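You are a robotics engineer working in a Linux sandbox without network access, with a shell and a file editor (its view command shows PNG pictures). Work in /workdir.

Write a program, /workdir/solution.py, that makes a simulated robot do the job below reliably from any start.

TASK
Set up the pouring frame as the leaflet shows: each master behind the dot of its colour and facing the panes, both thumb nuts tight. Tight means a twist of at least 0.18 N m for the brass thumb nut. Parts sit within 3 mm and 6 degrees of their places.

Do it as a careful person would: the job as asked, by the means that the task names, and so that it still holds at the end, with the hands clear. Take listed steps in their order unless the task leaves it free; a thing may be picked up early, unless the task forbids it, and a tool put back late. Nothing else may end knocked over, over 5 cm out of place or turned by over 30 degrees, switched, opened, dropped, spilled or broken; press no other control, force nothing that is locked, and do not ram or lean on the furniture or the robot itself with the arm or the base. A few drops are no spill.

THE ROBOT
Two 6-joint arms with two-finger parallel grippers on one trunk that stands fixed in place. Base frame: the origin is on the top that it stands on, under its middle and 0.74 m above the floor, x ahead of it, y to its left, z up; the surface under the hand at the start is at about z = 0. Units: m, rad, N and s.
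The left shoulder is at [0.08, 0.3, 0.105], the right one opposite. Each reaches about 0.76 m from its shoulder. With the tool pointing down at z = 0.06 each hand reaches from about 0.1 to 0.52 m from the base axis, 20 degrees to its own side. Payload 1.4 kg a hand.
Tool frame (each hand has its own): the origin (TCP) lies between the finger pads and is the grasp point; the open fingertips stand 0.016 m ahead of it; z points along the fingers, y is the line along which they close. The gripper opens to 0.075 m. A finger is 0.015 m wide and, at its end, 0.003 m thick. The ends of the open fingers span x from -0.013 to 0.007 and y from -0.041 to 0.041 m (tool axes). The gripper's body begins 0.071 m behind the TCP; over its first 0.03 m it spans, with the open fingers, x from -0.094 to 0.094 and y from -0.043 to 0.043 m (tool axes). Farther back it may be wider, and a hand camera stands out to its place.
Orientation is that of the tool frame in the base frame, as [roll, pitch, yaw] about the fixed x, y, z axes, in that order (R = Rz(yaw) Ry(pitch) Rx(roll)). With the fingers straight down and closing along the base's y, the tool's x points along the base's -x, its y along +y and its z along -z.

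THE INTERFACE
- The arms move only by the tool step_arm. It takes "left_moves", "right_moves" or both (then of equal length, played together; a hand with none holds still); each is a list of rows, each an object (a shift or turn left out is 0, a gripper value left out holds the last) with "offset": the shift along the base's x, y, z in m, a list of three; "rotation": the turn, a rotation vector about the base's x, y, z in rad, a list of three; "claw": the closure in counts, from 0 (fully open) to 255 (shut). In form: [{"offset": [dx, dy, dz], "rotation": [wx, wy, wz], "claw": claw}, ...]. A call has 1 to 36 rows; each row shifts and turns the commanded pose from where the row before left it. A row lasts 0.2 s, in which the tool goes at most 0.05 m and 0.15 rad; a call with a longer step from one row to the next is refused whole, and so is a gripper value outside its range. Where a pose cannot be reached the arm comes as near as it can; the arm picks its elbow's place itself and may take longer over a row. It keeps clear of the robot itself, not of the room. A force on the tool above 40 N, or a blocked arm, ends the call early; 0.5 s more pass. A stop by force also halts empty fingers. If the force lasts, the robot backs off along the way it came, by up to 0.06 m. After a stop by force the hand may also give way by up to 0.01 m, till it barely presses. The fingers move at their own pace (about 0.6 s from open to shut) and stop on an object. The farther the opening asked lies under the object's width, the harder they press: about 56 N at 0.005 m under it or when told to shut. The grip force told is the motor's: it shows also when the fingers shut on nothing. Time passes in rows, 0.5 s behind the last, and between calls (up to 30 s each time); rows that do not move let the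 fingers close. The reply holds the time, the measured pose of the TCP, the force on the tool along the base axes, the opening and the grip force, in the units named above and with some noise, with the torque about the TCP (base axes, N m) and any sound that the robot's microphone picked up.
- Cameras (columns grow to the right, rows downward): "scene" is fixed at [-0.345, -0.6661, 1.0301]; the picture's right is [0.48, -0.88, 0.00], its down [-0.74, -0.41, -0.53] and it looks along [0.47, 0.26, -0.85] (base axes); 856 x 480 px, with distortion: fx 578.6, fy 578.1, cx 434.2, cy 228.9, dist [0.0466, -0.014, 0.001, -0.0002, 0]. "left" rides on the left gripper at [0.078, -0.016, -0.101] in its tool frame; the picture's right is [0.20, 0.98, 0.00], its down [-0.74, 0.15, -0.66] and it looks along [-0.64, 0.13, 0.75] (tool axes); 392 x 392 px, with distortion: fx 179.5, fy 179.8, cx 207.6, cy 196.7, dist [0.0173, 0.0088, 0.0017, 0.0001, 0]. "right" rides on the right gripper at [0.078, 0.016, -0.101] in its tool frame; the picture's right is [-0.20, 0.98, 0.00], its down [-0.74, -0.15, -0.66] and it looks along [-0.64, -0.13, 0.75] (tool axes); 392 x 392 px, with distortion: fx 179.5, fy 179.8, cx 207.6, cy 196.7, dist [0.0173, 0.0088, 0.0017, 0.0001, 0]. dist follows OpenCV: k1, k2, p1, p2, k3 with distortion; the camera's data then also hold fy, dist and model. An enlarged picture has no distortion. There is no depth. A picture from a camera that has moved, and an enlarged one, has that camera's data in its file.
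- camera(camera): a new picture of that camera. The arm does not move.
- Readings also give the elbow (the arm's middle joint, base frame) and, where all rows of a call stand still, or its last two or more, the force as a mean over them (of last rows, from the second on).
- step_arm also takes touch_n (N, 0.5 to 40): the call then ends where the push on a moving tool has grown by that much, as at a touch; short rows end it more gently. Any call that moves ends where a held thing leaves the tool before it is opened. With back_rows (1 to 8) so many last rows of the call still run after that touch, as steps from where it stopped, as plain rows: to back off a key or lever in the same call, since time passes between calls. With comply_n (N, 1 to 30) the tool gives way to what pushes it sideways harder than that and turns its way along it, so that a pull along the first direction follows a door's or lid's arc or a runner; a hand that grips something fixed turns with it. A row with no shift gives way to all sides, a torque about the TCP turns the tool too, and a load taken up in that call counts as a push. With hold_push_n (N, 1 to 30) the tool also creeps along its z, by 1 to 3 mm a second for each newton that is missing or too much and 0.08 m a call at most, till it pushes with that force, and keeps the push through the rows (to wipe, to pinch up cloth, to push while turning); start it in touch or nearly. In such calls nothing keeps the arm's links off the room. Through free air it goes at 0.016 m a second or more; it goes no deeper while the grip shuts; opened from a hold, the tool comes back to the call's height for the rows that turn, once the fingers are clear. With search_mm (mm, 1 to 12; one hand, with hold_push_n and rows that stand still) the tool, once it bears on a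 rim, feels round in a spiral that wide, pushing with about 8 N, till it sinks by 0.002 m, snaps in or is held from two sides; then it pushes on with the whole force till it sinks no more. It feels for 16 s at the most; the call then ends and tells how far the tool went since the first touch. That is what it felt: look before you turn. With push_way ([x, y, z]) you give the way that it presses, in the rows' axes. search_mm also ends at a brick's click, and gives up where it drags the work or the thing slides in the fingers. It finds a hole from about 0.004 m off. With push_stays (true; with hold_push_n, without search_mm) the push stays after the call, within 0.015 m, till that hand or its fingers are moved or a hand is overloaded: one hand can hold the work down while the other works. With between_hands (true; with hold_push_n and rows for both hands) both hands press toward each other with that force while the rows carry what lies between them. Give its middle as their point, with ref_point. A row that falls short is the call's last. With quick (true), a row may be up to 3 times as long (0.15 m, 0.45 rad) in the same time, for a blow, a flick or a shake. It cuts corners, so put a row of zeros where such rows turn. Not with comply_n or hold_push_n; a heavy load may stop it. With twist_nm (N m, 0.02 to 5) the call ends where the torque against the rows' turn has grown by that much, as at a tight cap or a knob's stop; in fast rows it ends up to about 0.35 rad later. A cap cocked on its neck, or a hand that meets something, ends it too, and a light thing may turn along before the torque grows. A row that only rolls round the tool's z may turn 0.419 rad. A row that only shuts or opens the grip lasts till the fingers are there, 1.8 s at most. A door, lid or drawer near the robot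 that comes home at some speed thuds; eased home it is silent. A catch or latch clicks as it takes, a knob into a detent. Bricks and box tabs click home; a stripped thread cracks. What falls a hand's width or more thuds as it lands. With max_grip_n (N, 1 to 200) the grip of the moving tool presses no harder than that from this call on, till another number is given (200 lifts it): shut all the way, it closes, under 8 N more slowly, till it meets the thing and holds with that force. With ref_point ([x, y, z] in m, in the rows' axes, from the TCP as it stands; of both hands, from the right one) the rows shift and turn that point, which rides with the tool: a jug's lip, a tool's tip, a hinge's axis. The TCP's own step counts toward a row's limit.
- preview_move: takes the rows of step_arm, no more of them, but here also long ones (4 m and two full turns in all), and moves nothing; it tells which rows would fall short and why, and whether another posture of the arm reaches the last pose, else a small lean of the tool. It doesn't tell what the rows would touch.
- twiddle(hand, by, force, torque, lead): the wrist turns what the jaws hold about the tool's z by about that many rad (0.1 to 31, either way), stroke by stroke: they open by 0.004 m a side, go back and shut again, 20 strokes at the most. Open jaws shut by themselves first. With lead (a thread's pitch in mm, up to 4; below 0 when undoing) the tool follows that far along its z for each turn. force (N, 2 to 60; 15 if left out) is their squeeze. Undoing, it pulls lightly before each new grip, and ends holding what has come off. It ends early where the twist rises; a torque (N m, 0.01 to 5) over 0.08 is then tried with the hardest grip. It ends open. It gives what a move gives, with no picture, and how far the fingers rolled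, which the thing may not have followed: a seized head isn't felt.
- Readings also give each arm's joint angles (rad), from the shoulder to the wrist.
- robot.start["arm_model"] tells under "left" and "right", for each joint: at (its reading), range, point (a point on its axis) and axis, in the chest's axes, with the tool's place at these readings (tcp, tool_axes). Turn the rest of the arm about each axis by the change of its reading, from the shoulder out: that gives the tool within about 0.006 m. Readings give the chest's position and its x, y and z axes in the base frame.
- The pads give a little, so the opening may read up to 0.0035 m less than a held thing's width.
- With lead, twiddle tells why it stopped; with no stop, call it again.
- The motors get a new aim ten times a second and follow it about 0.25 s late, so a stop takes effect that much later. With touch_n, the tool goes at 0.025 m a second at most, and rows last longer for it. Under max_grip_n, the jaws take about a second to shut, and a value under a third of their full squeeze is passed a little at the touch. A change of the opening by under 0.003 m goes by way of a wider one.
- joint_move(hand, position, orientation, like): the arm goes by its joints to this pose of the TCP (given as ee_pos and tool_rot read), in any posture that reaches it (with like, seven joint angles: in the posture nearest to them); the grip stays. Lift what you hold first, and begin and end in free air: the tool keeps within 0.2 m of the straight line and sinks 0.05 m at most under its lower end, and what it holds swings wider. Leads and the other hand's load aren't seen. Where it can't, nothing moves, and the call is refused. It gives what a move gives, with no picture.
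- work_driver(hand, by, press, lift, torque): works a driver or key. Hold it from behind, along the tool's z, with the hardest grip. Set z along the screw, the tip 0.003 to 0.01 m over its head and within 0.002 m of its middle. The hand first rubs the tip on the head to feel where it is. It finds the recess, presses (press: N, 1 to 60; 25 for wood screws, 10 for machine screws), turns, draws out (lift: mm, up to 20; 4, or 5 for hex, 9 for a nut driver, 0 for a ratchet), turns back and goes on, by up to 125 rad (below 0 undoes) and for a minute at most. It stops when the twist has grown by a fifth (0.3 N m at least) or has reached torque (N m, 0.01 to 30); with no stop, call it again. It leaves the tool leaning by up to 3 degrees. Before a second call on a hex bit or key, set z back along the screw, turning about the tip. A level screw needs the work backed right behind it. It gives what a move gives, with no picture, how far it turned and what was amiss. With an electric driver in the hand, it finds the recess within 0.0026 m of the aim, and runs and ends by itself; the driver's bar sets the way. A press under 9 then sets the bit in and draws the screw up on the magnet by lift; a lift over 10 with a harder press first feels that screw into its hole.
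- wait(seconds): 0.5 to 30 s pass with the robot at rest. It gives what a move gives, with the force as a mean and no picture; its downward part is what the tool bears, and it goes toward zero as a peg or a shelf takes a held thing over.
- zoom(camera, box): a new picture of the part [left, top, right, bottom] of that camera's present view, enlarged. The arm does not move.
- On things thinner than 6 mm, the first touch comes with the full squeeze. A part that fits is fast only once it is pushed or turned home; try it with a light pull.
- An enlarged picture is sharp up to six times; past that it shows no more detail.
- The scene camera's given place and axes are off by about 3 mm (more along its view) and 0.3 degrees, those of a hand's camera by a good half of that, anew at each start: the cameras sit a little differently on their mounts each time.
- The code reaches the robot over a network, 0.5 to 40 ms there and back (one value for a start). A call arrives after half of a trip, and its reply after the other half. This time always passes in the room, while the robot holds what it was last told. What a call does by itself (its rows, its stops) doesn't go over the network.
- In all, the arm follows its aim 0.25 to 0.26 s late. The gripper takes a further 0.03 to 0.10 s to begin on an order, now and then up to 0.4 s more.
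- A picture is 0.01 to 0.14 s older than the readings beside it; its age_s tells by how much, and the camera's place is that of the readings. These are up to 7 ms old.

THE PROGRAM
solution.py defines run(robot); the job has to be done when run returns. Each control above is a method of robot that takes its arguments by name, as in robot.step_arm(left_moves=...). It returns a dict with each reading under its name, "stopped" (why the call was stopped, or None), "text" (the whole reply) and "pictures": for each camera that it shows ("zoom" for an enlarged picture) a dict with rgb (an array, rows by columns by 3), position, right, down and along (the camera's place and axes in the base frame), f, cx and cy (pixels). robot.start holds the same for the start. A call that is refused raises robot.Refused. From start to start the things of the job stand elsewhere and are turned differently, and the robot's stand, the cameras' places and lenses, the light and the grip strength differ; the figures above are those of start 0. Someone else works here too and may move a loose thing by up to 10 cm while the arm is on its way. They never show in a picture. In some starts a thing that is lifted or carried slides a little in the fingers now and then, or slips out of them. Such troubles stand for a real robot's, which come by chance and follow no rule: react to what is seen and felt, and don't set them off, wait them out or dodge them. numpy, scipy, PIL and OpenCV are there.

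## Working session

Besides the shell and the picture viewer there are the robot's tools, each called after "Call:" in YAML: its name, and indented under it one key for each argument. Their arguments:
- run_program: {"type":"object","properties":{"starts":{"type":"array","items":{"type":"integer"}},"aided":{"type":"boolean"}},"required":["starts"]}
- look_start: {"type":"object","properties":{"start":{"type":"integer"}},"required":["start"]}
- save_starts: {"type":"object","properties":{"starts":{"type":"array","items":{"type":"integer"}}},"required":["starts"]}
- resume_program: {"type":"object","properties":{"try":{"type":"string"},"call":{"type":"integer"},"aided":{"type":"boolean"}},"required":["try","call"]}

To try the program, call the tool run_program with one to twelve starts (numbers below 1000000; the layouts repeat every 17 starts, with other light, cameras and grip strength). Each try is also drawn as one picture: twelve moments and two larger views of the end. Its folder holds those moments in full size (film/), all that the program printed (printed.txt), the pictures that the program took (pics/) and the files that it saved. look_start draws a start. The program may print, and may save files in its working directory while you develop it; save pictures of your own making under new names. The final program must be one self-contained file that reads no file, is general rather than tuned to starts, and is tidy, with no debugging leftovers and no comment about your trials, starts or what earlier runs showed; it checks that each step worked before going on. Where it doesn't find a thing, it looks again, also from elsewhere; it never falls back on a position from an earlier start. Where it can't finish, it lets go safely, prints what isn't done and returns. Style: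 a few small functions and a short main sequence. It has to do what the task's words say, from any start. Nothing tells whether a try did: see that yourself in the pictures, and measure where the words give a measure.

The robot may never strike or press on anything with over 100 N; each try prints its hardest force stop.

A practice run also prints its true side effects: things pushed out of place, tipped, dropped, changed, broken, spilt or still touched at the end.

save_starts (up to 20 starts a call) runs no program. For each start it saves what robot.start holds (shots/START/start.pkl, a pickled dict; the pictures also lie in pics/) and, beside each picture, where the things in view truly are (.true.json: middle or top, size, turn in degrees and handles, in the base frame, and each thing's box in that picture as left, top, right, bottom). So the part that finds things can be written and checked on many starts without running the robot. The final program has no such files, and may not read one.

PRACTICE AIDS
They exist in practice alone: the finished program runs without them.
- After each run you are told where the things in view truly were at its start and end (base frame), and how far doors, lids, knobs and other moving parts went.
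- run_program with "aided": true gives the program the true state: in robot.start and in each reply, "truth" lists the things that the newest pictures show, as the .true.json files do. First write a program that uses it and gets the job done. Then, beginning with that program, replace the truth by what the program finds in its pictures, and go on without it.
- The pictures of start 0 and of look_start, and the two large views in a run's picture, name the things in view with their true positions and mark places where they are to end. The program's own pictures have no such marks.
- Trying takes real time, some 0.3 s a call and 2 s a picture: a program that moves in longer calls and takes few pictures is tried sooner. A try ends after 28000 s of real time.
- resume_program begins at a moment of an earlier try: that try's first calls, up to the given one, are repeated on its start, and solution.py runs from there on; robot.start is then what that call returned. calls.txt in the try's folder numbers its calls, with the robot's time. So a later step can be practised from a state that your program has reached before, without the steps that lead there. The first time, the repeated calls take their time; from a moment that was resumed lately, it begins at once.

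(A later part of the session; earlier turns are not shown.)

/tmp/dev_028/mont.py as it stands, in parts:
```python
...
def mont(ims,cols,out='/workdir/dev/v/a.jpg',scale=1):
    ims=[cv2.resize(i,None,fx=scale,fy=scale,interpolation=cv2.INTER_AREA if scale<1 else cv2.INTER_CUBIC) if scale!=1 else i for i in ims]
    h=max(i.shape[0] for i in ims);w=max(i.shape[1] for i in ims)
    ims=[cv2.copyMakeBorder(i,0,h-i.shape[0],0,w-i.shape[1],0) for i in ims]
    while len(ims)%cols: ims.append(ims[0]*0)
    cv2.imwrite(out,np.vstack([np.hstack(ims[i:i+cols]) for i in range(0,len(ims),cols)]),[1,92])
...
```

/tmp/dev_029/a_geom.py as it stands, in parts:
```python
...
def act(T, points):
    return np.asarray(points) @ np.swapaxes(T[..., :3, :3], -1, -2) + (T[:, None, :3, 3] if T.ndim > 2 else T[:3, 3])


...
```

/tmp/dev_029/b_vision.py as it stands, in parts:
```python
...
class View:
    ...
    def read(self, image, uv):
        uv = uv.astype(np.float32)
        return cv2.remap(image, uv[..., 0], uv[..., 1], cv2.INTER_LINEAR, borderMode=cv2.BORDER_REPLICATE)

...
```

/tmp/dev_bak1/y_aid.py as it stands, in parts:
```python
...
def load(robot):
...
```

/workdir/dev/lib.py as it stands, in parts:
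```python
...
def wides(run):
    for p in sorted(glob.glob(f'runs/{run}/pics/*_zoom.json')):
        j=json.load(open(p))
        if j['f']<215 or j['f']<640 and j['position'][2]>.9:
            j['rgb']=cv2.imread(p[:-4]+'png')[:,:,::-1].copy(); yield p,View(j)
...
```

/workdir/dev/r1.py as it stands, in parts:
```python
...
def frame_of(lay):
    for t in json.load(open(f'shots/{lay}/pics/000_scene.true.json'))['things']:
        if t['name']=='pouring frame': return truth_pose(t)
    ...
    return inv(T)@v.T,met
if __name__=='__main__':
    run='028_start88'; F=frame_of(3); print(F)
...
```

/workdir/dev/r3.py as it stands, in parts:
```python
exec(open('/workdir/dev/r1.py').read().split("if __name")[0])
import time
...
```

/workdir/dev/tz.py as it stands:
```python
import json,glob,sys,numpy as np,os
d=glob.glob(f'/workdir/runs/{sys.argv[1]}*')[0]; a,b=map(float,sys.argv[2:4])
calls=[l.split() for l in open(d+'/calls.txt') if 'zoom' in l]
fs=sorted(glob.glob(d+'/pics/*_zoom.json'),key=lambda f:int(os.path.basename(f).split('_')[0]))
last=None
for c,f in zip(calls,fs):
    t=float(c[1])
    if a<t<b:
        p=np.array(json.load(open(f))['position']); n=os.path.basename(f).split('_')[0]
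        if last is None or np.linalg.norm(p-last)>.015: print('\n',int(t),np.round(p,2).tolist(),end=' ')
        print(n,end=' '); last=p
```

Call:
run_program:
  starts: [97,98,99,100,101,103,105,107,110,111]

```text
start 97: the program ran to its end; ended at 1767 s after 1163 calls; force stops 0; side effects: none; picture: runs/029_start97/film.png
truly, at the start (base frame, m): pouring frame middle [0.36, 0.134, 0.056], turned -89.0 degrees; brass sprue former middle [0.499, 0.138, 0.011], turned 51.0 degrees; silver signet master middle [0.316, -0.167, 0.026], turned -90.0 degrees; brass sprue former middle [0.262, 0.109, 0.011], turned 18.0 degrees; gold band master middle [0.316, -0.079, 0.025], turned -90.0 degrees; brass sprue former middle [0.284, 0.006, 0.011], turned 105.0 degrees; copper stone master middle [0.316, -0.211, 0.029], turned -90.0 degrees; brass sprue former middle [0.203, -0.073, 0.011], turned 42.0 degrees; teal heart master middle [0.316, -0.123, 0.025], turned -90.0 degrees; aluminium divider middle [0.165, 0.235, 0.044], turned -32.0 degrees; aluminium divider middle [0.212, 0.206, 0.044], turned -32.0 degrees; aluminium divider middle [0.258, 0.177, 0.044], turned -32.0 degrees; clear pane middle [0.402, -0.191, 0.04], turned -101.0 degrees; clear pane middle [0.443, -0.199, 0.04], turned -101.0 degrees; blue top plate middle [0.447, 0.12, 0.005], turned -90.0 degrees; brass thumb nut middle [0.139, -0.192, 0.008], turned -87.0 degrees
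truly, at the end (base frame, m): pouring frame middle [0.359, 0.134, 0.056], turned -89.0 degrees; brass sprue former middle [0.359, 0.209, 0.02], turned 82.0 degrees; silver signet master middle [0.357, 0.208, 0.043], turned -88.0 degrees; brass sprue former middle [0.359, 0.159, 0.02], turned 140.0 degrees; gold band master middle [0.359, 0.159, 0.042], turned -89.0 degrees; brass sprue former middle [0.361, 0.059, 0.02], turned -30.0 degrees; brass sprue former middle [0.36, 0.109, 0.02], turned -151.0 degrees; teal heart master middle [0.359, 0.058, 0.042], turned -88.0 degrees; aluminium divider middle [0.359, 0.184, 0.046], turned -89.0 degrees; aluminium divider middle [0.36, 0.084, 0.046], turned -90.0 degrees; aluminium divider middle [0.36, 0.134, 0.046], turned -89.0 degrees; clear pane middle [0.345, 0.133, 0.051], turned -89.0 degrees; clear pane middle [0.374, 0.133, 0.051], turned -89.0 degrees; blue top plate middle [0.359, 0.133, 0.091], turned -90.0 degrees; brass thumb nut middle [0.358, 0.243, 0.104], turned -2.0 degrees; brass thumb nut middle [0.361, 0.025, 0.104], turned 9.0 degrees
The pouring frame is set up.

start 98: the program ran to its end; ended at 1547 s after 1106 calls; force stops 0; side effects: none; picture: runs/029_start98/film.png
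truly, at the start (base frame, m): pouring frame middle [0.302, -0.229, 0.056], turned -100.0 degrees; brass sprue former middle [0.183, -0.348, 0.011], turned -62.0 degrees; silver signet master middle [0.215, -0.53, 0.026], turned -100.0 degrees; brass sprue former middle [0.265, -0.67, 0.011], turned -136.0 degrees; gold band master middle [0.23, -0.443, 0.025], turned -100.0 degrees; brass sprue former middle [0.192, -0.151, 0.011], turned -21.0 degrees; copper stone master middle [0.207, -0.573, 0.029], turned -100.0 degrees; brass sprue former middle [0.23, -0.723, 0.011], turned -153.0 degrees; teal heart master middle [0.222, -0.486, 0.025], turned -100.0 degrees; aluminium divider middle [0.272, -0.051, 0.044], turned 2.0 degrees; aluminium divider middle [0.327, -0.049, 0.044], turned 2.0 degrees; aluminium divider middle [0.382, -0.046, 0.044], turned 2.0 degrees; clear pane middle [0.409, -0.54, 0.04], turned -93.0 degrees; clear pane middle [0.451, -0.542, 0.04], turned -93.0 degrees; blue top plate middle [0.45, -0.232, 0.005], turned -87.0 degrees; brass thumb nut middle [0.184, -0.652, 0.008], turned -60.0 degrees
truly, at the end (base frame, m): pouring frame middle [0.302, -0.229, 0.056], turned -100.0 degrees; gold band master middle [0.305, -0.204, 0.042], turned 80.0 degrees; aluminium divider middle [0.302, -0.229, 0.046], turned -100.0 degrees; aluminium divider middle [0.294, -0.278, 0.046], turned -100.0 degrees; clear pane middle [0.316, -0.232, 0.051], turned 80.0 degrees; clear pane middle [0.287, -0.227, 0.051], turned 80.0 degrees; blue top plate middle [0.301, -0.229, 0.091], turned 80.0 degrees; brass thumb nut middle [0.283, -0.336, 0.104], turned -16.0 degrees; brass thumb nut middle [0.32, -0.121, 0.104], turned -42.0 degrees; master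 board middle [0.194, -0.503, 0.007], turned -100.0 degrees; green signet pattern middle [0.262, 0.495, 0.026], turned 0.0 degrees; green signet pattern middle [0.262, 0.575, 0.026], turned 0.0 degrees; green signet pattern middle [0.262, 0.455, 0.026], turned 0.0 degrees; pattern board middle [0.282, 0.535, 0.007], turned -90.0 degrees; brass strainer middle [0.19, -0.845, 0.024], turned -90.0 degrees; valve plunger middle [0.238, -0.845, 0.035], turned -90.0 degrees
The pouring frame is set up.

start 99: the program ran to its end; ended at 1973 s after 1363 calls; force stops 0; side effects: none; picture: runs/029_start99/film.png
truly, at the start (base frame, m): pouring frame middle [0.33, 0.171, 0.056], turned -92.0 degrees; brass sprue former middle [0.507, -0.139, 0.011], turned -141.0 degrees; silver signet master middle [0.3, -0.096, 0.026], turned -93.0 degrees; brass sprue former middle [0.061, -0.164, 0.011], turned -115.0 degrees; gold band master middle [0.305, -0.009, 0.025], turned -93.0 degrees; brass sprue former middle [0.497, 0.013, 0.011], turned -115.0 degrees; copper stone master middle [0.298, -0.14, 0.029], turned -93.0 degrees; brass sprue former middle [0.448, -0.297, 0.011], turned 174.0 degrees; teal heart master middle [0.303, -0.052, 0.025], turned -93.0 degrees; aluminium divider middle [0.197, 0.398, 0.044], turned -21.0 degrees; aluminium divider middle [0.249, 0.378, 0.044], turned -21.0 degrees; aluminium divider middle [0.3, 0.359, 0.044], turned -21.0 degrees; clear pane middle [0.385, -0.091, 0.04], turned -95.0 degrees; clear pane middle [0.427, -0.095, 0.04], turned -95.0 degrees; blue top plate middle [0.473, 0.205, 0.005], turned -91.0 degrees; brass thumb nut middle [0.241, -0.265, 0.008], turned 68.0 degrees
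truly, at the end (base frame, m): pouring frame middle [0.329, 0.171, 0.056], turned -92.0 degrees; brass sprue former middle [0.332, 0.247, 0.02], turned -127.0 degrees; silver signet master middle [0.332, 0.247, 0.043], turned -94.0 degrees; brass sprue former middle [0.328, 0.146, 0.02], turned 2.0 degrees; gold band master middle [0.33, 0.197, 0.042], turned -92.0 degrees; copper stone master middle [0.328, 0.146, 0.046], turned -92.0 degrees; brass sprue former middle [0.33, 0.196, 0.02], turned -145.0 degrees; aluminium divider middle [0.331, 0.221, 0.046], turned -92.0 degrees; aluminium divider middle [0.328, 0.122, 0.046], turned -92.0 degrees; aluminium divider middle [0.329, 0.172, 0.046], turned -92.0 degrees; clear pane middle [0.315, 0.171, 0.051], turned -92.0 degrees; clear pane middle [0.344, 0.171, 0.051], turned -92.0 degrees; blue top plate middle [0.33, 0.172, 0.091], turned -92.0 degrees; brass thumb nut middle [0.334, 0.28, 0.104], turned 89.0 degrees; wax runner middle [0.279, 0.504, 0.009], turned -70.0 degrees; wax runner middle [0.279, 0.605, 0.009], turned -90.0 degrees
Trying again, as the nut is not where it was seen.
The pouring frame is set up.

start 100: the program ran to its end; ended at 3011 s after 2076 calls; force stops 1, the hardest at 40 N; side effects: none; picture: runs/029_start100/film.png
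truly, at the start (base frame, m): pouring frame middle [0.357, -0.026, 0.056], turned -87.0 degrees; brass sprue former middle [0.472, -0.075, 0.011], turned -34.0 degrees; silver signet master middle [0.317, -0.298, 0.026], turned -92.0 degrees; brass sprue former middle [0.122, -0.196, 0.011], turned -25.0 degrees; gold band master middle [0.32, -0.21, 0.025], turned -92.0 degrees; brass sprue former middle [0.194, -0.22, 0.011], turned 87.0 degrees; copper stone master middle [0.316, -0.342, 0.029], turned -92.0 degrees; brass sprue former middle [0.455, -0.127, 0.011], turned 121.0 degrees; teal heart master middle [0.319, -0.254, 0.025], turned -92.0 degrees; aluminium divider middle [0.354, 0.171, 0.044], turned 7.0 degrees; aluminium divider middle [0.409, 0.178, 0.044], turned 7.0 degrees; aluminium divider middle [0.463, 0.185, 0.044], turned 7.0 degrees; clear pane middle [0.4, -0.325, 0.04], turned -94.0 degrees; clear pane middle [0.442, -0.328, 0.04], turned -94.0 degrees; blue top plate middle [0.163, -0.005, 0.005], turned 69.0 degrees; brass thumb nut middle [0.16, -0.411, 0.008], turned -57.0 degrees
truly, at the end (base frame, m): pouring frame middle [0.357, -0.026, 0.056], turned -87.0 degrees; silver signet master middle [0.354, 0.048, 0.043], turned -89.0 degrees; gold band master middle [0.355, -0.001, 0.042], turned 92.0 degrees; teal heart master middle [0.36, -0.101, 0.042], turned -87.0 degrees; aluminium divider middle [0.354, 0.024, 0.046], turned 92.0 degrees; aluminium divider middle [0.356, -0.026, 0.046], turned 92.0 degrees; aluminium divider middle [0.359, -0.076, 0.046], turned 92.0 degrees; clear pane middle [0.342, -0.028, 0.051], turned -87.0 degrees; clear pane middle [0.371, -0.026, 0.051], turned 92.0 degrees; blue top plate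 middle [0.356, -0.026, 0.091], turned 92.0 degrees; brass thumb nut middle [0.362, -0.135, 0.104], turned -179.0 degrees; brass thumb nut middle [0.352, 0.083, 0.104], turned 19.0 degrees; brass strainer middle [0.19, -0.645, 0.024], turned -90.0 degrees; valve spring middle [0.19, -0.693, 0.026], turned -90.0 degrees; valve plunger middle [0.238, -0.645, 0.035], turned -90.0 degrees; red seal bush middle [0.238, -0.693, 0.024], turned -90.0 degrees
Trying again, as the pane does not go in.
The pouring frame is set up.

start 101: the program ran to its end; ended at 1688 s after 1145 calls; force stops 0; side effects: none; picture: runs/029_start101/film.png
truly, at the start (base frame, m): pouring frame middle [0.307, 0.158, 0.056], turned -97.0 degrees; brass sprue former middle [0.347, -0.208, 0.011], turned -111.0 degrees; silver signet master middle [0.187, -0.017, 0.026], turned -96.0 degrees; brass sprue former middle [0.218, 0.275, 0.011], turned 160.0 degrees; gold band master middle [0.196, 0.07, 0.025], turned -96.0 degrees; brass sprue former middle [0.294, -0.141, 0.011], turned -108.0 degrees; copper stone master middle [0.182, -0.061, 0.029], turned -96.0 degrees; brass sprue former middle [0.14, -0.304, 0.011], turned 144.0 degrees; teal heart master middle [0.192, 0.026, 0.025], turned -96.0 degrees; aluminium divider middle [0.204, 0.409, 0.044], turned -9.0 degrees; aluminium divider middle [0.258, 0.4, 0.044], turned -9.0 degrees; aluminium divider middle [0.313, 0.391, 0.044], turned -9.0 degrees; clear pane middle [0.433, -0.108, 0.04], turned -79.0 degrees; clear pane middle [0.475, -0.099, 0.04], turned -79.0 degrees; blue top plate middle [0.417, 0.154, 0.005], turned -94.0 degrees; brass thumb nut middle [0.344, -0.125, 0.008], turned -58.0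 degrees
truly, at the end (base frame, m): pouring frame middle [0.307, 0.158, 0.056], turned -97.0 degrees; silver signet master middle [0.317, 0.233, 0.043], turned -97.0 degrees; aluminium divider middle [0.313, 0.208, 0.046], turned -97.0 degrees; aluminium divider middle [0.307, 0.158, 0.046], turned -97.0 degrees; aluminium divider middle [0.301, 0.109, 0.046], turned -97.0 degrees; clear pane middle [0.293, 0.161, 0.051], turned -97.0 degrees; clear pane middle [0.322, 0.157, 0.051], turned -97.0 degrees; blue top plate middle [0.307, 0.158, 0.091], turned 83.0 degrees; brass thumb nut middle [0.293, 0.05, 0.104], turned -42.0 degrees; brass thumb nut middle [0.321, 0.266, 0.104], turned -111.0 degrees; red seal bush middle [0.238, -0.493, 0.024], turned -90.0 degrees; wax runner middle [0.279, 0.504, 0.009], turned -70.0 degrees; divider board middle [0.258, 0.4, 0.008], turned -99.0 degrees; valve plunger middle [0.238, -0.445, 0.035], turned -90.0 degrees; wax runner middle [0.279, 0.605, 0.009], turned -90.0 degrees; valve parts board middle [0.262, -0.469, 0.01], turned -90.0 degrees
Trying again, as the former is not where it was seen.
The pouring frame is set up.

start 103: the program ran to its end; ended at 1879 s after 1276 calls; force stops 0; side effects: none; picture: runs/029_start103/film.png
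truly, at the start (base frame, m): pouring frame middle [0.319, 0.085, 0.056], turned -94.0 degrees; brass sprue former middle [0.418, 0.068, 0.01], turned -24.0 degrees; silver signet master middle [0.315, -0.202, 0.026], turned -95.0 degrees; brass sprue former middle [0.352, -0.43, 0.011], turned 116.0 degrees; gold band master middle [0.323, -0.114, 0.025], turned -95.0 degrees; brass sprue former middle [0.491, -0.131, 0.011], turned 92.0 degrees; copper stone master middle [0.311, -0.245, 0.029], turned -95.0 degrees; brass sprue former middle [0.123, -0.191, 0.011], turned -151.0 degrees; teal heart master middle [0.319, -0.158, 0.025], turned -95.0 degrees; aluminium divider middle [0.295, 0.306, 0.044], turned -5.0 degrees; aluminium divider middle [0.349, 0.301, 0.044], turned -5.0 degrees; aluminium divider middle [0.404, 0.296, 0.044], turned -5.0 degrees; clear pane middle [0.385, -0.224, 0.04], turned -88.0 degrees; clear pane middle [0.427, -0.223, 0.04], turned -88.0 degrees; blue top plate middle [0.416, 0.037, 0.005], turned -93.0 degrees; brass thumb nut middle [0.278, -0.398, 0.008], turned -67.0 degrees
truly, at the end (base frame, m): pouring frame middle [0.318, 0.085, 0.056], turned -95.0 degrees; brass sprue former middle [0.316, 0.06, 0.02], turned 18.0 degrees; brass sprue former middle [0.313, 0.01, 0.02], turned 101.0 degrees; aluminium divider middle [0.322, 0.135, 0.046], turned -95.0 degrees; aluminium divider middle [0.314, 0.035, 0.046], turned -94.0 degrees; aluminium divider middle [0.318, 0.085, 0.046], turned -94.0 degrees; clear pane middle [0.304, 0.086, 0.051], turned -95.0 degrees; clear pane middle [0.332, 0.083, 0.051], turned -94.0 degrees; blue top plate middle [0.319, 0.085, 0.091], turned -94.0 degrees; brass thumb nut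 middle [0.31, -0.024, 0.104], turned 72.0 degrees; brass thumb nut middle [0.327, 0.194, 0.104], turned 145.0 degrees; brass strainer middle [0.19, -0.545, 0.024], turned -90.0 degrees; valve spring middle [0.19, -0.593, 0.026], turned -90.0 degrees; valve plunger middle [0.238, -0.545, 0.035], turned -90.0 degrees; red seal bush middle [0.238, -0.593, 0.024], turned -90.0 degrees; valve parts board middle [0.262, -0.569, 0.01], turned -90.0 degrees
The pouring frame is set up.

start 105: the program ran to its end; ended at 2404 s after 1535 calls; force stops 0; side effects: none; picture: runs/029_start105/film.png
truly, at the start (base frame, m): pouring frame middle [0.331, 0.064, 0.056], turned -95.0 degrees; brass sprue former middle [0.323, -0.41, 0.011], turned 168.0 degrees; silver signet master middle [0.317, -0.232, 0.026], turned -90.0 degrees; brass sprue former middle [0.408, -0.428, 0.011], turned 30.0 degrees; gold band master middle [0.317, -0.144, 0.025], turned -90.0 degrees; brass sprue former middle [0.119, -0.136, 0.011], turned -43.0 degrees; copper stone master middle [0.317, -0.276, 0.029], turned -90.0 degrees; brass sprue former middle [0.531, -0.251, 0.011], turned 89.0 degrees; teal heart master middle [0.317, -0.188, 0.025], turned -90.0 degrees; aluminium divider middle [0.254, 0.296, 0.044], turned -18.0 degrees; aluminium divider middle [0.306, 0.279, 0.044], turned -18.0 degrees; aluminium divider middle [0.358, 0.262, 0.044], turned -18.0 degrees; clear pane middle [0.397, -0.213, 0.04], turned -87.0 degrees; clear pane middle [0.439, -0.21, 0.04], turned -87.0 degrees; blue top plate middle [0.432, 0.038, 0.005], turned -88.0 degrees; brass thumb nut middle [0.238, -0.367, 0.008], turned 64.0 degrees
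truly, at the end (base frame, m): pouring frame middle [0.331, 0.064, 0.056], turned -95.0 degrees; brass sprue former middle [0.329, 0.04, 0.02], turned -135.0 degrees; silver signet master middle [0.337, 0.14, 0.043], turned -95.0 degrees; brass sprue former middle [0.333, 0.09, 0.02], turned 56.0 degrees; gold band master middle [0.334, 0.089, 0.042], turned -94.0 degrees; brass sprue former middle [0.325, -0.011, 0.02], turned -16.0 degrees; brass sprue former middle [0.337, 0.139, 0.02], turned 131.0 degrees; teal heart master middle [0.326, -0.011, 0.042], turned -95.0 degrees; aluminium divider middle [0.335, 0.114, 0.046], turned -95.0 degrees; aluminium divider middle [0.331, 0.064, 0.046], turned -94.0 degrees; aluminium divider middle [0.327, 0.015, 0.046], turned -94.0 degrees; clear pane middle [0.346, 0.062, 0.051], turned -95.0 degrees; clear pane middle [0.317, 0.065, 0.051], turned -95.0 degrees; blue top plate middle [0.331, 0.064, 0.091], turned -95.0 degrees; brass thumb nut middle [0.34, 0.173, 0.104], turned -52.0 degrees; brass thumb nut middle [0.322, -0.044, 0.104], turned -23.0 degrees
Trying again, as the pane board is not found.
Trying again, as the pane board is not found.
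Trying again, as the pane board is not found.
Trying again, as there is no room for the hand at the gold.
The pouring frame is set up.

start 107: the program ran to its end; ended at 1963 s after 1280 calls; force stops 0; side effects: none; picture: runs/029_start107/film.png
truly, at the start (base frame, m): pouring frame middle [0.29, 0.046, 0.056], turned -88.0 degrees; brass sprue former middle [0.334, -0.313, 0.011], turned 119.0 degrees; silver signet master middle [0.3, -0.22, 0.026], turned -97.0 degrees; brass sprue former middle [0.174, 0.054, 0.011], turned -148.0 degrees; gold band master middle [0.311, -0.132, 0.025], turned -97.0 degrees; brass sprue former middle [0.489, -0.321, 0.011], turned 100.0 degrees; copper stone master middle [0.295, -0.263, 0.029], turned -97.0 degrees; teal heart master middle [0.306, -0.176, 0.025], turned -97.0 degrees; aluminium divider middle [0.25, 0.236, 0.044], turned -2.0 degrees; aluminium divider middle [0.305, 0.234, 0.044], turned -2.0 degrees; aluminium divider middle [0.36, 0.232, 0.044], turned -2.0 degrees; clear pane middle [0.454, -0.179, 0.04], turned -86.0 degrees; clear pane middle [0.496, -0.177, 0.04], turned -86.0 degrees; blue top plate middle [0.47, 0.238, 0.005], turned 84.0 degrees; brass thumb nut middle [0.155, -0.213, 0.008], turned 144.0 degrees; brass thumb nut middle [0.323, -0.39, 0.008], turned -90.0 degrees
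truly, at the end (base frame, m): pouring frame middle [0.29, 0.046, 0.056], turned -88.0 degrees; silver signet master middle [0.286, 0.122, 0.043], turned -89.0 degrees; aluminium divider middle [0.292, -0.004, 0.046], turned 93.0 degrees; aluminium divider middle [0.288, 0.096, 0.046], turned 92.0 degrees; aluminium divider middle [0.29, 0.046, 0.046], turned 92.0 degrees; clear pane middle [0.304, 0.047, 0.051], turned -88.0 degrees; clear pane middle [0.276, 0.045, 0.051], turned -88.0 degrees; blue top plate middle [0.29, 0.045, 0.091], turned 92.0 degrees; brass thumb nut middle [0.294, -0.063, 0.104], turned 30.0 degrees; brass thumb nut middle [0.286, 0.155, 0.104], turned 54.0 degrees; brass strainer middle [0.19, -0.545, 0.024], turned -90.0 degrees; valve plunger middle [0.238, -0.545, 0.035], turned -90.0 degrees; red seal bush middle [0.238, -0.593, 0.024], turned -90.0 degrees; valve parts board middle [0.262, -0.569, 0.01], turned -90.0 degrees; copper nozzle tip middle [0.286, -0.545, 0.03], turned -90.0 degrees; white heater cartridge middle [0.286, -0.593, 0.026], turned -90.0 degrees
Trying again, as the nut slipped out of the fingers.
The pouring frame is set up.

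start 110: the program ran to its end; ended at 1658 s after 1089 calls; force stops 0; side effects: none; picture: runs/029_start110/film.png
truly, at the start (base frame, m): pouring frame middle [0.322, 0.177, 0.056], turned -92.0 degrees; brass sprue former middle [0.122, -0.054, 0.011], turned -81.0 degrees; silver signet master middle [0.331, -0.119, 0.026], turned -90.0 degrees; brass sprue former middle [0.398, 0.066, 0.011], turned 82.0 degrees; gold band master middle [0.331, -0.031, 0.025], turned -90.0 degrees; brass sprue former middle [0.242, 0.134, 0.011], turned 8.0 degrees; copper stone master middle [0.331, -0.163, 0.029], turned -90.0 degrees; brass sprue former middle [0.244, 0.038, 0.011], turned 54.0 degrees; teal heart master middle [0.331, -0.075, 0.025], turned -90.0 degrees; aluminium divider middle [0.26, 0.393, 0.044], turned 8.0 degrees; aluminium divider middle [0.314, 0.401, 0.044], turned 8.0 degrees; aluminium divider middle [0.369, 0.408, 0.044], turned 8.0 degrees; clear pane middle [0.398, -0.135, 0.04], turned -94.0 degrees; clear pane middle [0.44, -0.138, 0.04], turned -94.0 degrees; blue top plate middle [0.447, 0.17, 0.005], turned -90.0 degrees; brass thumb nut middle [0.282, -0.282, 0.008], turned -106.0 degrees
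truly, at the end (base frame, m): pouring frame middle [0.321, 0.177, 0.056], turned -92.0 degrees; brass sprue former middle [0.32, 0.152, 0.02], turned 37.0 degrees; gold band master middle [0.323, 0.202, 0.042], turned -92.0 degrees; aluminium divider middle [0.32, 0.127, 0.046], turned -92.0 degrees; aluminium divider middle [0.321, 0.177, 0.046], turned -92.0 degrees; aluminium divider middle [0.323, 0.227, 0.046], turned -92.0 degrees; clear pane middle [0.336, 0.176, 0.051], turned -92.0 degrees; clear pane middle [0.307, 0.177, 0.051], turned -92.0 degrees; blue top plate middle [0.321, 0.177, 0.091], turned -92.0 degrees; brass thumb nut middle [0.318, 0.068, 0.104], turned -120.0 degrees; brass thumb nut middle [0.325, 0.286, 0.104], turned -66.0 degrees; valve parts board middle [0.262, -0.469, 0.01], turned -90.0 degrees; wax runner middle [0.279, 0.504, 0.009], turned -70.0 degrees; wax runner middle [0.279, 0.605, 0.009], turned -90.0 degrees; knurled gland nut middle [0.338, -0.469, 0.042], turned -90.0 degrees; divider board middle [0.314, 0.401, 0.008], turned -82.0 degrees
The pouring frame is set up.

start 111: the program ran to its end; ended at 1566 s after 1043 calls; force stops 0; side effects: none; picture: runs/029_start111/film.png
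truly, at the start (base frame, m): pouring frame middle [0.354, -0.017, 0.056], turned -87.0 degrees; brass sprue former middle [0.271, -0.129, 0.011], turned -107.0 degrees; silver signet master middle [0.247, -0.337, 0.026], turned -77.0 degrees; brass sprue former middle [0.454, -0.124, 0.011], turned 8.0 degrees; gold band master middle [0.228, -0.251, 0.025], turned -77.0 degrees; brass sprue former middle [0.383, -0.523, 0.011], turned -169.0 degrees; copper stone master middle [0.256, -0.38, 0.029], turned -77.0 degrees; brass sprue former middle [0.211, -0.07, 0.011], turned -159.0 degrees; teal heart master middle [0.237, -0.294, 0.025], turned -77.0 degrees; aluminium divider middle [0.149, 0.131, 0.044], turned -32.0 degrees; aluminium divider middle [0.195, 0.102, 0.044], turned -32.0 degrees; aluminium divider middle [0.242, 0.073, 0.044], turned -32.0 degrees; clear pane middle [0.391, -0.322, 0.04], turned -80.0 degrees; clear pane middle [0.432, -0.315, 0.04], turned -80.0 degrees; blue top plate middle [0.47, 0.038, 0.005], turned -95.0 degrees; brass thumb nut middle [0.196, -0.462, 0.008], turned -117.0 degrees
truly, at the end (base frame, m): pouring frame middle [0.354, -0.017, 0.056], turned -87.0 degrees; silver signet master middle [0.35, 0.059, 0.043], turned 93.0 degrees; brass sprue former middle [0.35, 0.058, 0.02], turned -90.0 degrees; aluminium divider middle [0.351, 0.033, 0.046], turned 93.0 degrees; clear pane middle [0.34, -0.018, 0.051], turned 93.0 degrees; clear pane middle [0.368, -0.017, 0.051], turned 93.0 degrees; blue top plate middle [0.353, -0.017, 0.091], turned -87.0 degrees; brass thumb nut middle [0.359, -0.126, 0.104], turned -11.0 degrees; brass thumb nut middle [0.348, 0.092, 0.104], turned 9.0 degrees; brass strainer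 middle [0.19, -0.645, 0.024], turned -90.0 degrees; valve spring middle [0.19, -0.693, 0.026], turned -90.0 degrees; valve plunger middle [0.238, -0.645, 0.035], turned -90.0 degrees; red seal bush middle [0.238, -0.693, 0.024], turned -90.0 degrees; valve parts board middle [0.262, -0.669, 0.01], turned -90.0 degrees; copper nozzle tip middle [0.286, -0.645, 0.03], turned -90.0 degrees; master board middle [0.218, -0.321, 0.007], turned -77.0 degrees
The pouring frame is set up.
```

```bash
cd /workdir; ls runs/029_start97/film; cat > dev/r4.py <<'E'
exec(open('/workdir/dev/r1.py').read().split("if __name")[0])
ims=[]
for s in (97,98,99,100,101,103,105,107,110,111):
    run=f'029_start{s}'; F=frame_of(s%17)
    fs=sorted(glob.glob(f'runs/{run}/pics/*_zoom.json'),key=lambda f:-int(os.path.basename(f).split('_')[0]))
    best=None
    for f in fs:
        j=json.load(open(f)); n=int(os.path.basename(f).split('_')[0])
        if best and best[1]-n>25: break
        e=act(inv(F),np.array(j['position']))
        R=np.column_stack([j['right'],j['down'],j['along']]); p=(act(F,np.array([0,0,.03]))-j['position'])@R
        uv=np.array([j['cx'],j['cy']])+j['f']*p[:2]/p[2]
        if abs(e[0])>.13 and norm(uv-196)<60:
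            sc=abs(e[0])/norm(e)
            if not best or sc>best[0]: best=(sc,n)
    im=cv2.imread(f'runs/{run}/pics/{best[1]:03d}_zoom.png'); cv2.putText(im,f'{s}:{best[1]}',(3,14),0,.5,(0,0,255),1); ims.append(im)
mont(ims,4)
E
python3 dev/r4.py
```

```text
00_0s.png
01_59s.png
02_111s.png
03_198s.png
04_305s.png
05_426s.png
06_584s.png
07_800s.png
08_1043s.png
09_1291s.png
10_1513s.png
11_1767s.png
```

View /workdir/dev/v/a.jpg

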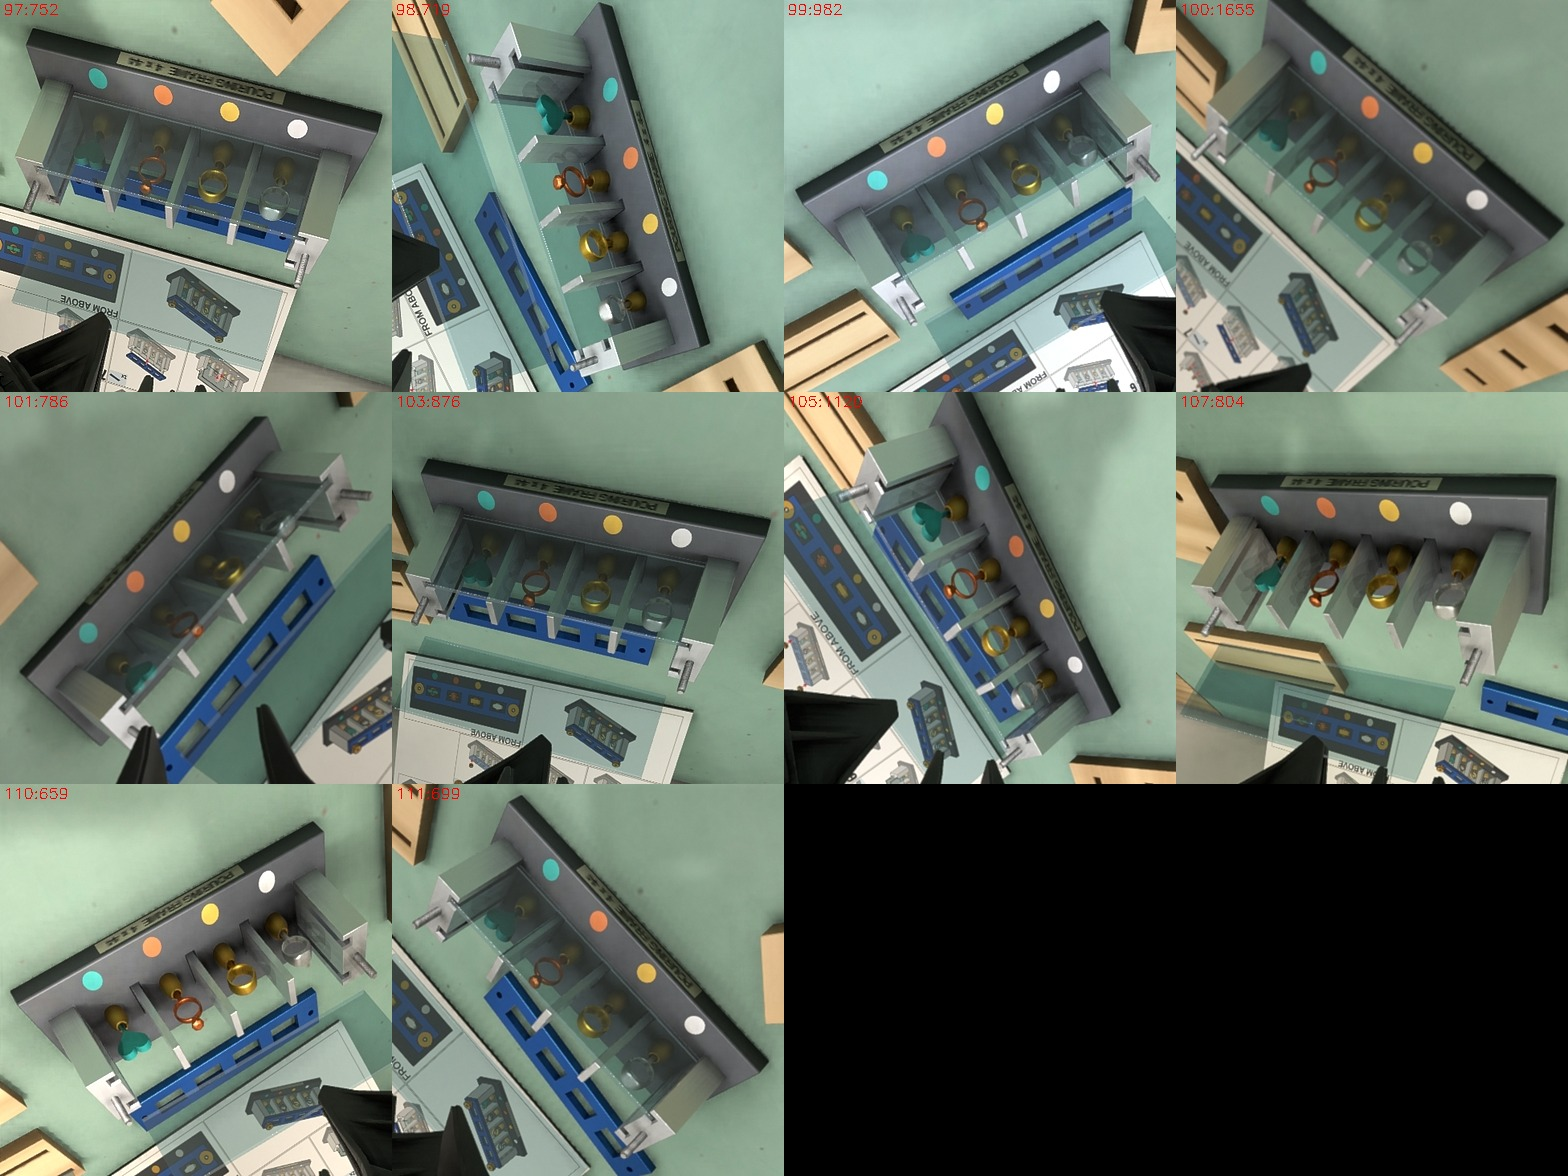

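```bash
cd /workdir; cat > dev/r5.py <<'E'
exec(open('/workdir/dev/r1.py').read().split("if __name")[0])
ims=[]
for s in (97,98,99,100,101,103,105,107,110,111):
    run=f'029_start{s}'; F=frame_of(s%17); j=json.load(open(f'runs/{run}/pics/000_scene.json'))
    im=cv2.imread(sorted(glob.glob(f'runs/{run}/film/*.png'))[-1]); k=im.shape[1]/856
    R=np.column_stack([j['right'],j['down'],j['along']]); p=(act(F,np.array([0,0,.05]))-j['position'])@R
    uv=(np.array([j['cx'],j['cy']])+j['f']*p[:2]/p[2])*k
    im=cv2.resize(cv2.getRectSubPix(im,(int(190*k),int(130*k)),tuple(uv)),(475,325),interpolation=cv2.INTER_CUBIC); cv2.putText(im,str(s),(3,14),0,.5,(0,0,255),1); ims.append(im)
mont(ims,3)
E
python3 dev/r5.py; python3 dev/tz.py 029_start105 60 900 | cut -c1-70 | tr '\n' '|' | cut -c1-5000
```

```text
| 65 [0.22, -0.2, 0.31] 035 | 98 [0.22, 0.15, 0.33] 045 046 047 048 049 | 113 [0.31, 0.24, 0.3] 053 | 117 [0.19, 0.03, 0.33] 056 | 120 [0.14, 0.12, 0.31] 058 | 123 [0.25, 0.22, 0.31] 060 | 123 [-0.08, -0.02, 0.64] 061 | 144 [0.34, -0.08, 0.39] 067 068 069 070 072 073 074 075 076 077 | 159 [0.17, -0.07, 0.34] 081 082 083 084 085 086 087 088 089 | 166 [0.31, -0.32, 0.34] 092 093 094 095 096 097 | 173 [0.2, -0.19, 0.3] 099 100 101 102 103 | 179 [0.38, -0.5, 0.29] 106 107 | 186 [0.15, -0.48, 0.31] 109 | 198 [0.35, 0.3, 0.34] 113 | 206 [0.07, 0.21, 0.25] 116 117 | 215 [0.31, 0.47, 0.34] 120 | 218 [0.2, 0.5, 0.3] 123 | 230 [0.22, -0.07, 0.3] 127 128 129 130 | 232 [-0.08, -0.02, 0.64] 131 132 | 240 [0.19, -0.18, 0.26] 134 | 241 [-0.08, -0.02, 0.64] 135 136 137 | 251 [0.35, -0.19, 0.24] 141 142 | 252 [-0.08, -0.02, 0.64] 143 144 | 257 [0.1, -0.25, 0.22] 146 147 148 149 | 259 [-0.08, -0.02, 0.64] 150 151 152 | 268 [0.39, -0.37, 0.4] 155 | 268 [-0.08, -0.02, 0.64] 156 157 158 | 276 [0.1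, -0.43, 0.31] 160 | 277 [-0.08, -0.02, 0.64] 161 162 163 | 294 [0.29, 0.28, 0.33] 168 169 170 | 296 [-0.08, -0.02, 0.64] 171 172 | 300 [0.22, 0.43, 0.25] 174 175 | 301 [-0.08, -0.02, 0.64] 176 177 | 310 [0.24, 0.41, 0.31] 180 | 310 [-0.08, -0.02, 0.64] 181 182 | 319 [0.27, 0.44, 0.29] 184 | 319 [-0.08, -0.02, 0.64] 185 186 187 | 340 [0.42, -0.2, 0.35] 194 195 196 197 | 346 [0.08, -0.02, 0.29] 199 200 201 | 352 [0.3, -0.32, 0.31] 204 205 206 | 366 [0.27, -0.26, 0.35] 209 210 211 212 | 380 [0.41, -0.48, 0.37] 216 217 218 219 | 389 [0.12, -0.5, 0.29] 221 222 | 412 [0.3, 0.16, 0.34] 227 228 229 | 424 [0.15, 0.16, 0.27] 233 | 434 [0.33, 0.33, 0.34] 236 | 438 [0.24, 0.44, 0.32] 238 | 460 [0.32, -0.23, 0.32] 244 245 | 461 [-0.08, -0.02, 0.64] 246 247 248 | 465 [0.25, -0.11, 0.32] 250 | 465 [-0.08, -0.02, 0.64] 251 252 253 | 475 [0.29, -0.27, 0.26] 256 257 | 476 [-0.08, -0.02, 0.64] 258 259 260 | 480 [0.07, -0.2, 0.28] 262 263 264 265 | 481 [-0.08, -0.02, 0.64] 266 267 268 | 490 [0.26, -0.56, 0.28] 270 | 491 [-0.08, -0.02, 0.64] 271 272 273 | 495 [0.17, -0.5, 0.26] 275 | 496 [-0.08, -0.02, 0.64] 276 277 278 | 510 [0.29, 0.23, 0.32] 283 284 285 | 511 [-0.08, -0.02, 0.64] 286 287 288 | 520 [0.15, 0.14, 0.32] 290 291 | 521 [-0.08, -0.02, 0.64] 292 293 294 | 529 [0.23, 0.52, 0.36] 297 | 530 [-0.08, -0.02, 0.64] 298 299 300 | 537 [0.27, 0.28, 0.27] 302 | 538 [-0.08, -0.02, 0.64] 303 304 305 | 554 [0.26, -0.13, 0.35] 310 311 312 313 | 568 [0.22, -0.19, 0.29] 317 | 579 [0.29, -0.26, 0.27] 320 321 322 | 582 [0.15, -0.08, 0.26] 324 325 326 327 | 589 [0.31, -0.57, 0.34] 329 | 597 [0.15, -0.49, 0.31] 332 | 613 [0.31, 0.14, 0.33] 336 | 621 [0.21, 0.35, 0.24] 338 339 340 | 636 [0.3, 0.51, 0.32] 344 345 | 642 [0.12, 0.49, 0.35] 347 | 654 [0.21, 0.0, 0.4] 350 351 352 353 | 656 [-0.08, -0.02,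 0.64] 354 355 356 | 662 [0.07, -0.17, 0.25] 358 359 360 | 664 [-0.08, -0.02, 0.64] 361 362 364 | 670 [0.24, -0.36, 0.31] 366 367 368 369 | 672 [-0.08, -0.02, 0.64] 370 371 372 | 680 [0.13, -0.22, 0.27] 374 375 376 377 | 682 [-0.08, -0.02, 0.64] 378 379 380 | 689 [0.29, -0.46, 0.3] 382 383 | 690 [-0.08, -0.02, 0.64] 384 385 386 | 701 [0.05, -0.56, 0.29] 390 | 702 [-0.08, -0.02, 0.64] 391 392 393 | 714 [0.25, 0.29, 0.32] 396 | 715 [-0.08, -0.02, 0.64] 397 398 399 | 722 [0.16, 0.25, 0.26] 401 402 403 | 724 [-0.08, -0.02, 0.64] 404 405 406 | 729 [0.35, 0.53, 0.35] 408 409 | 730 [-0.08, -0.02, 0.64] 410 411 412 | 740 [-0.01, 0.35, 0.25] 416 | 741 [-0.08, -0.02, 0.64] 417 418 419 | 753 [0.25, -0.16, 0.31] 424 425 426 427 | 757 [0.2, -0.05, 0.32] 429 430 431 432 | 763 [0.4, -0.44, 0.35] 434 435 436 | 768 [0.12, -0.12, 0.27] 438 439 440 441 | 775 [0.35, -0.45, 0.26] 443 444 445 446 | 782 [0.17, -0.43, 0.37] 449 450 451 | 793 [0.38, 0.33, 0.32] 454 | 804 [0.14, 0.3, 0.27] 457 458 459 460 | 808 [0.23, 0.16, 0.33] 462 463 | 835 [0.25, -0.35, 0.28] 469 470 | 844 [0.26, -0.32, 0.15] 473 | 848 [0.26, -0.32, 0.12] 478 490 | 862 [0.24, 0.02, 0.16] 492 493 | 866 [0.24, 0.02, 0.13] 499 500 513 514 | 887 [0.31, -0.41, 0.16] 517 | 891 [0.31, -0.41, 0.13] 524 |
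```

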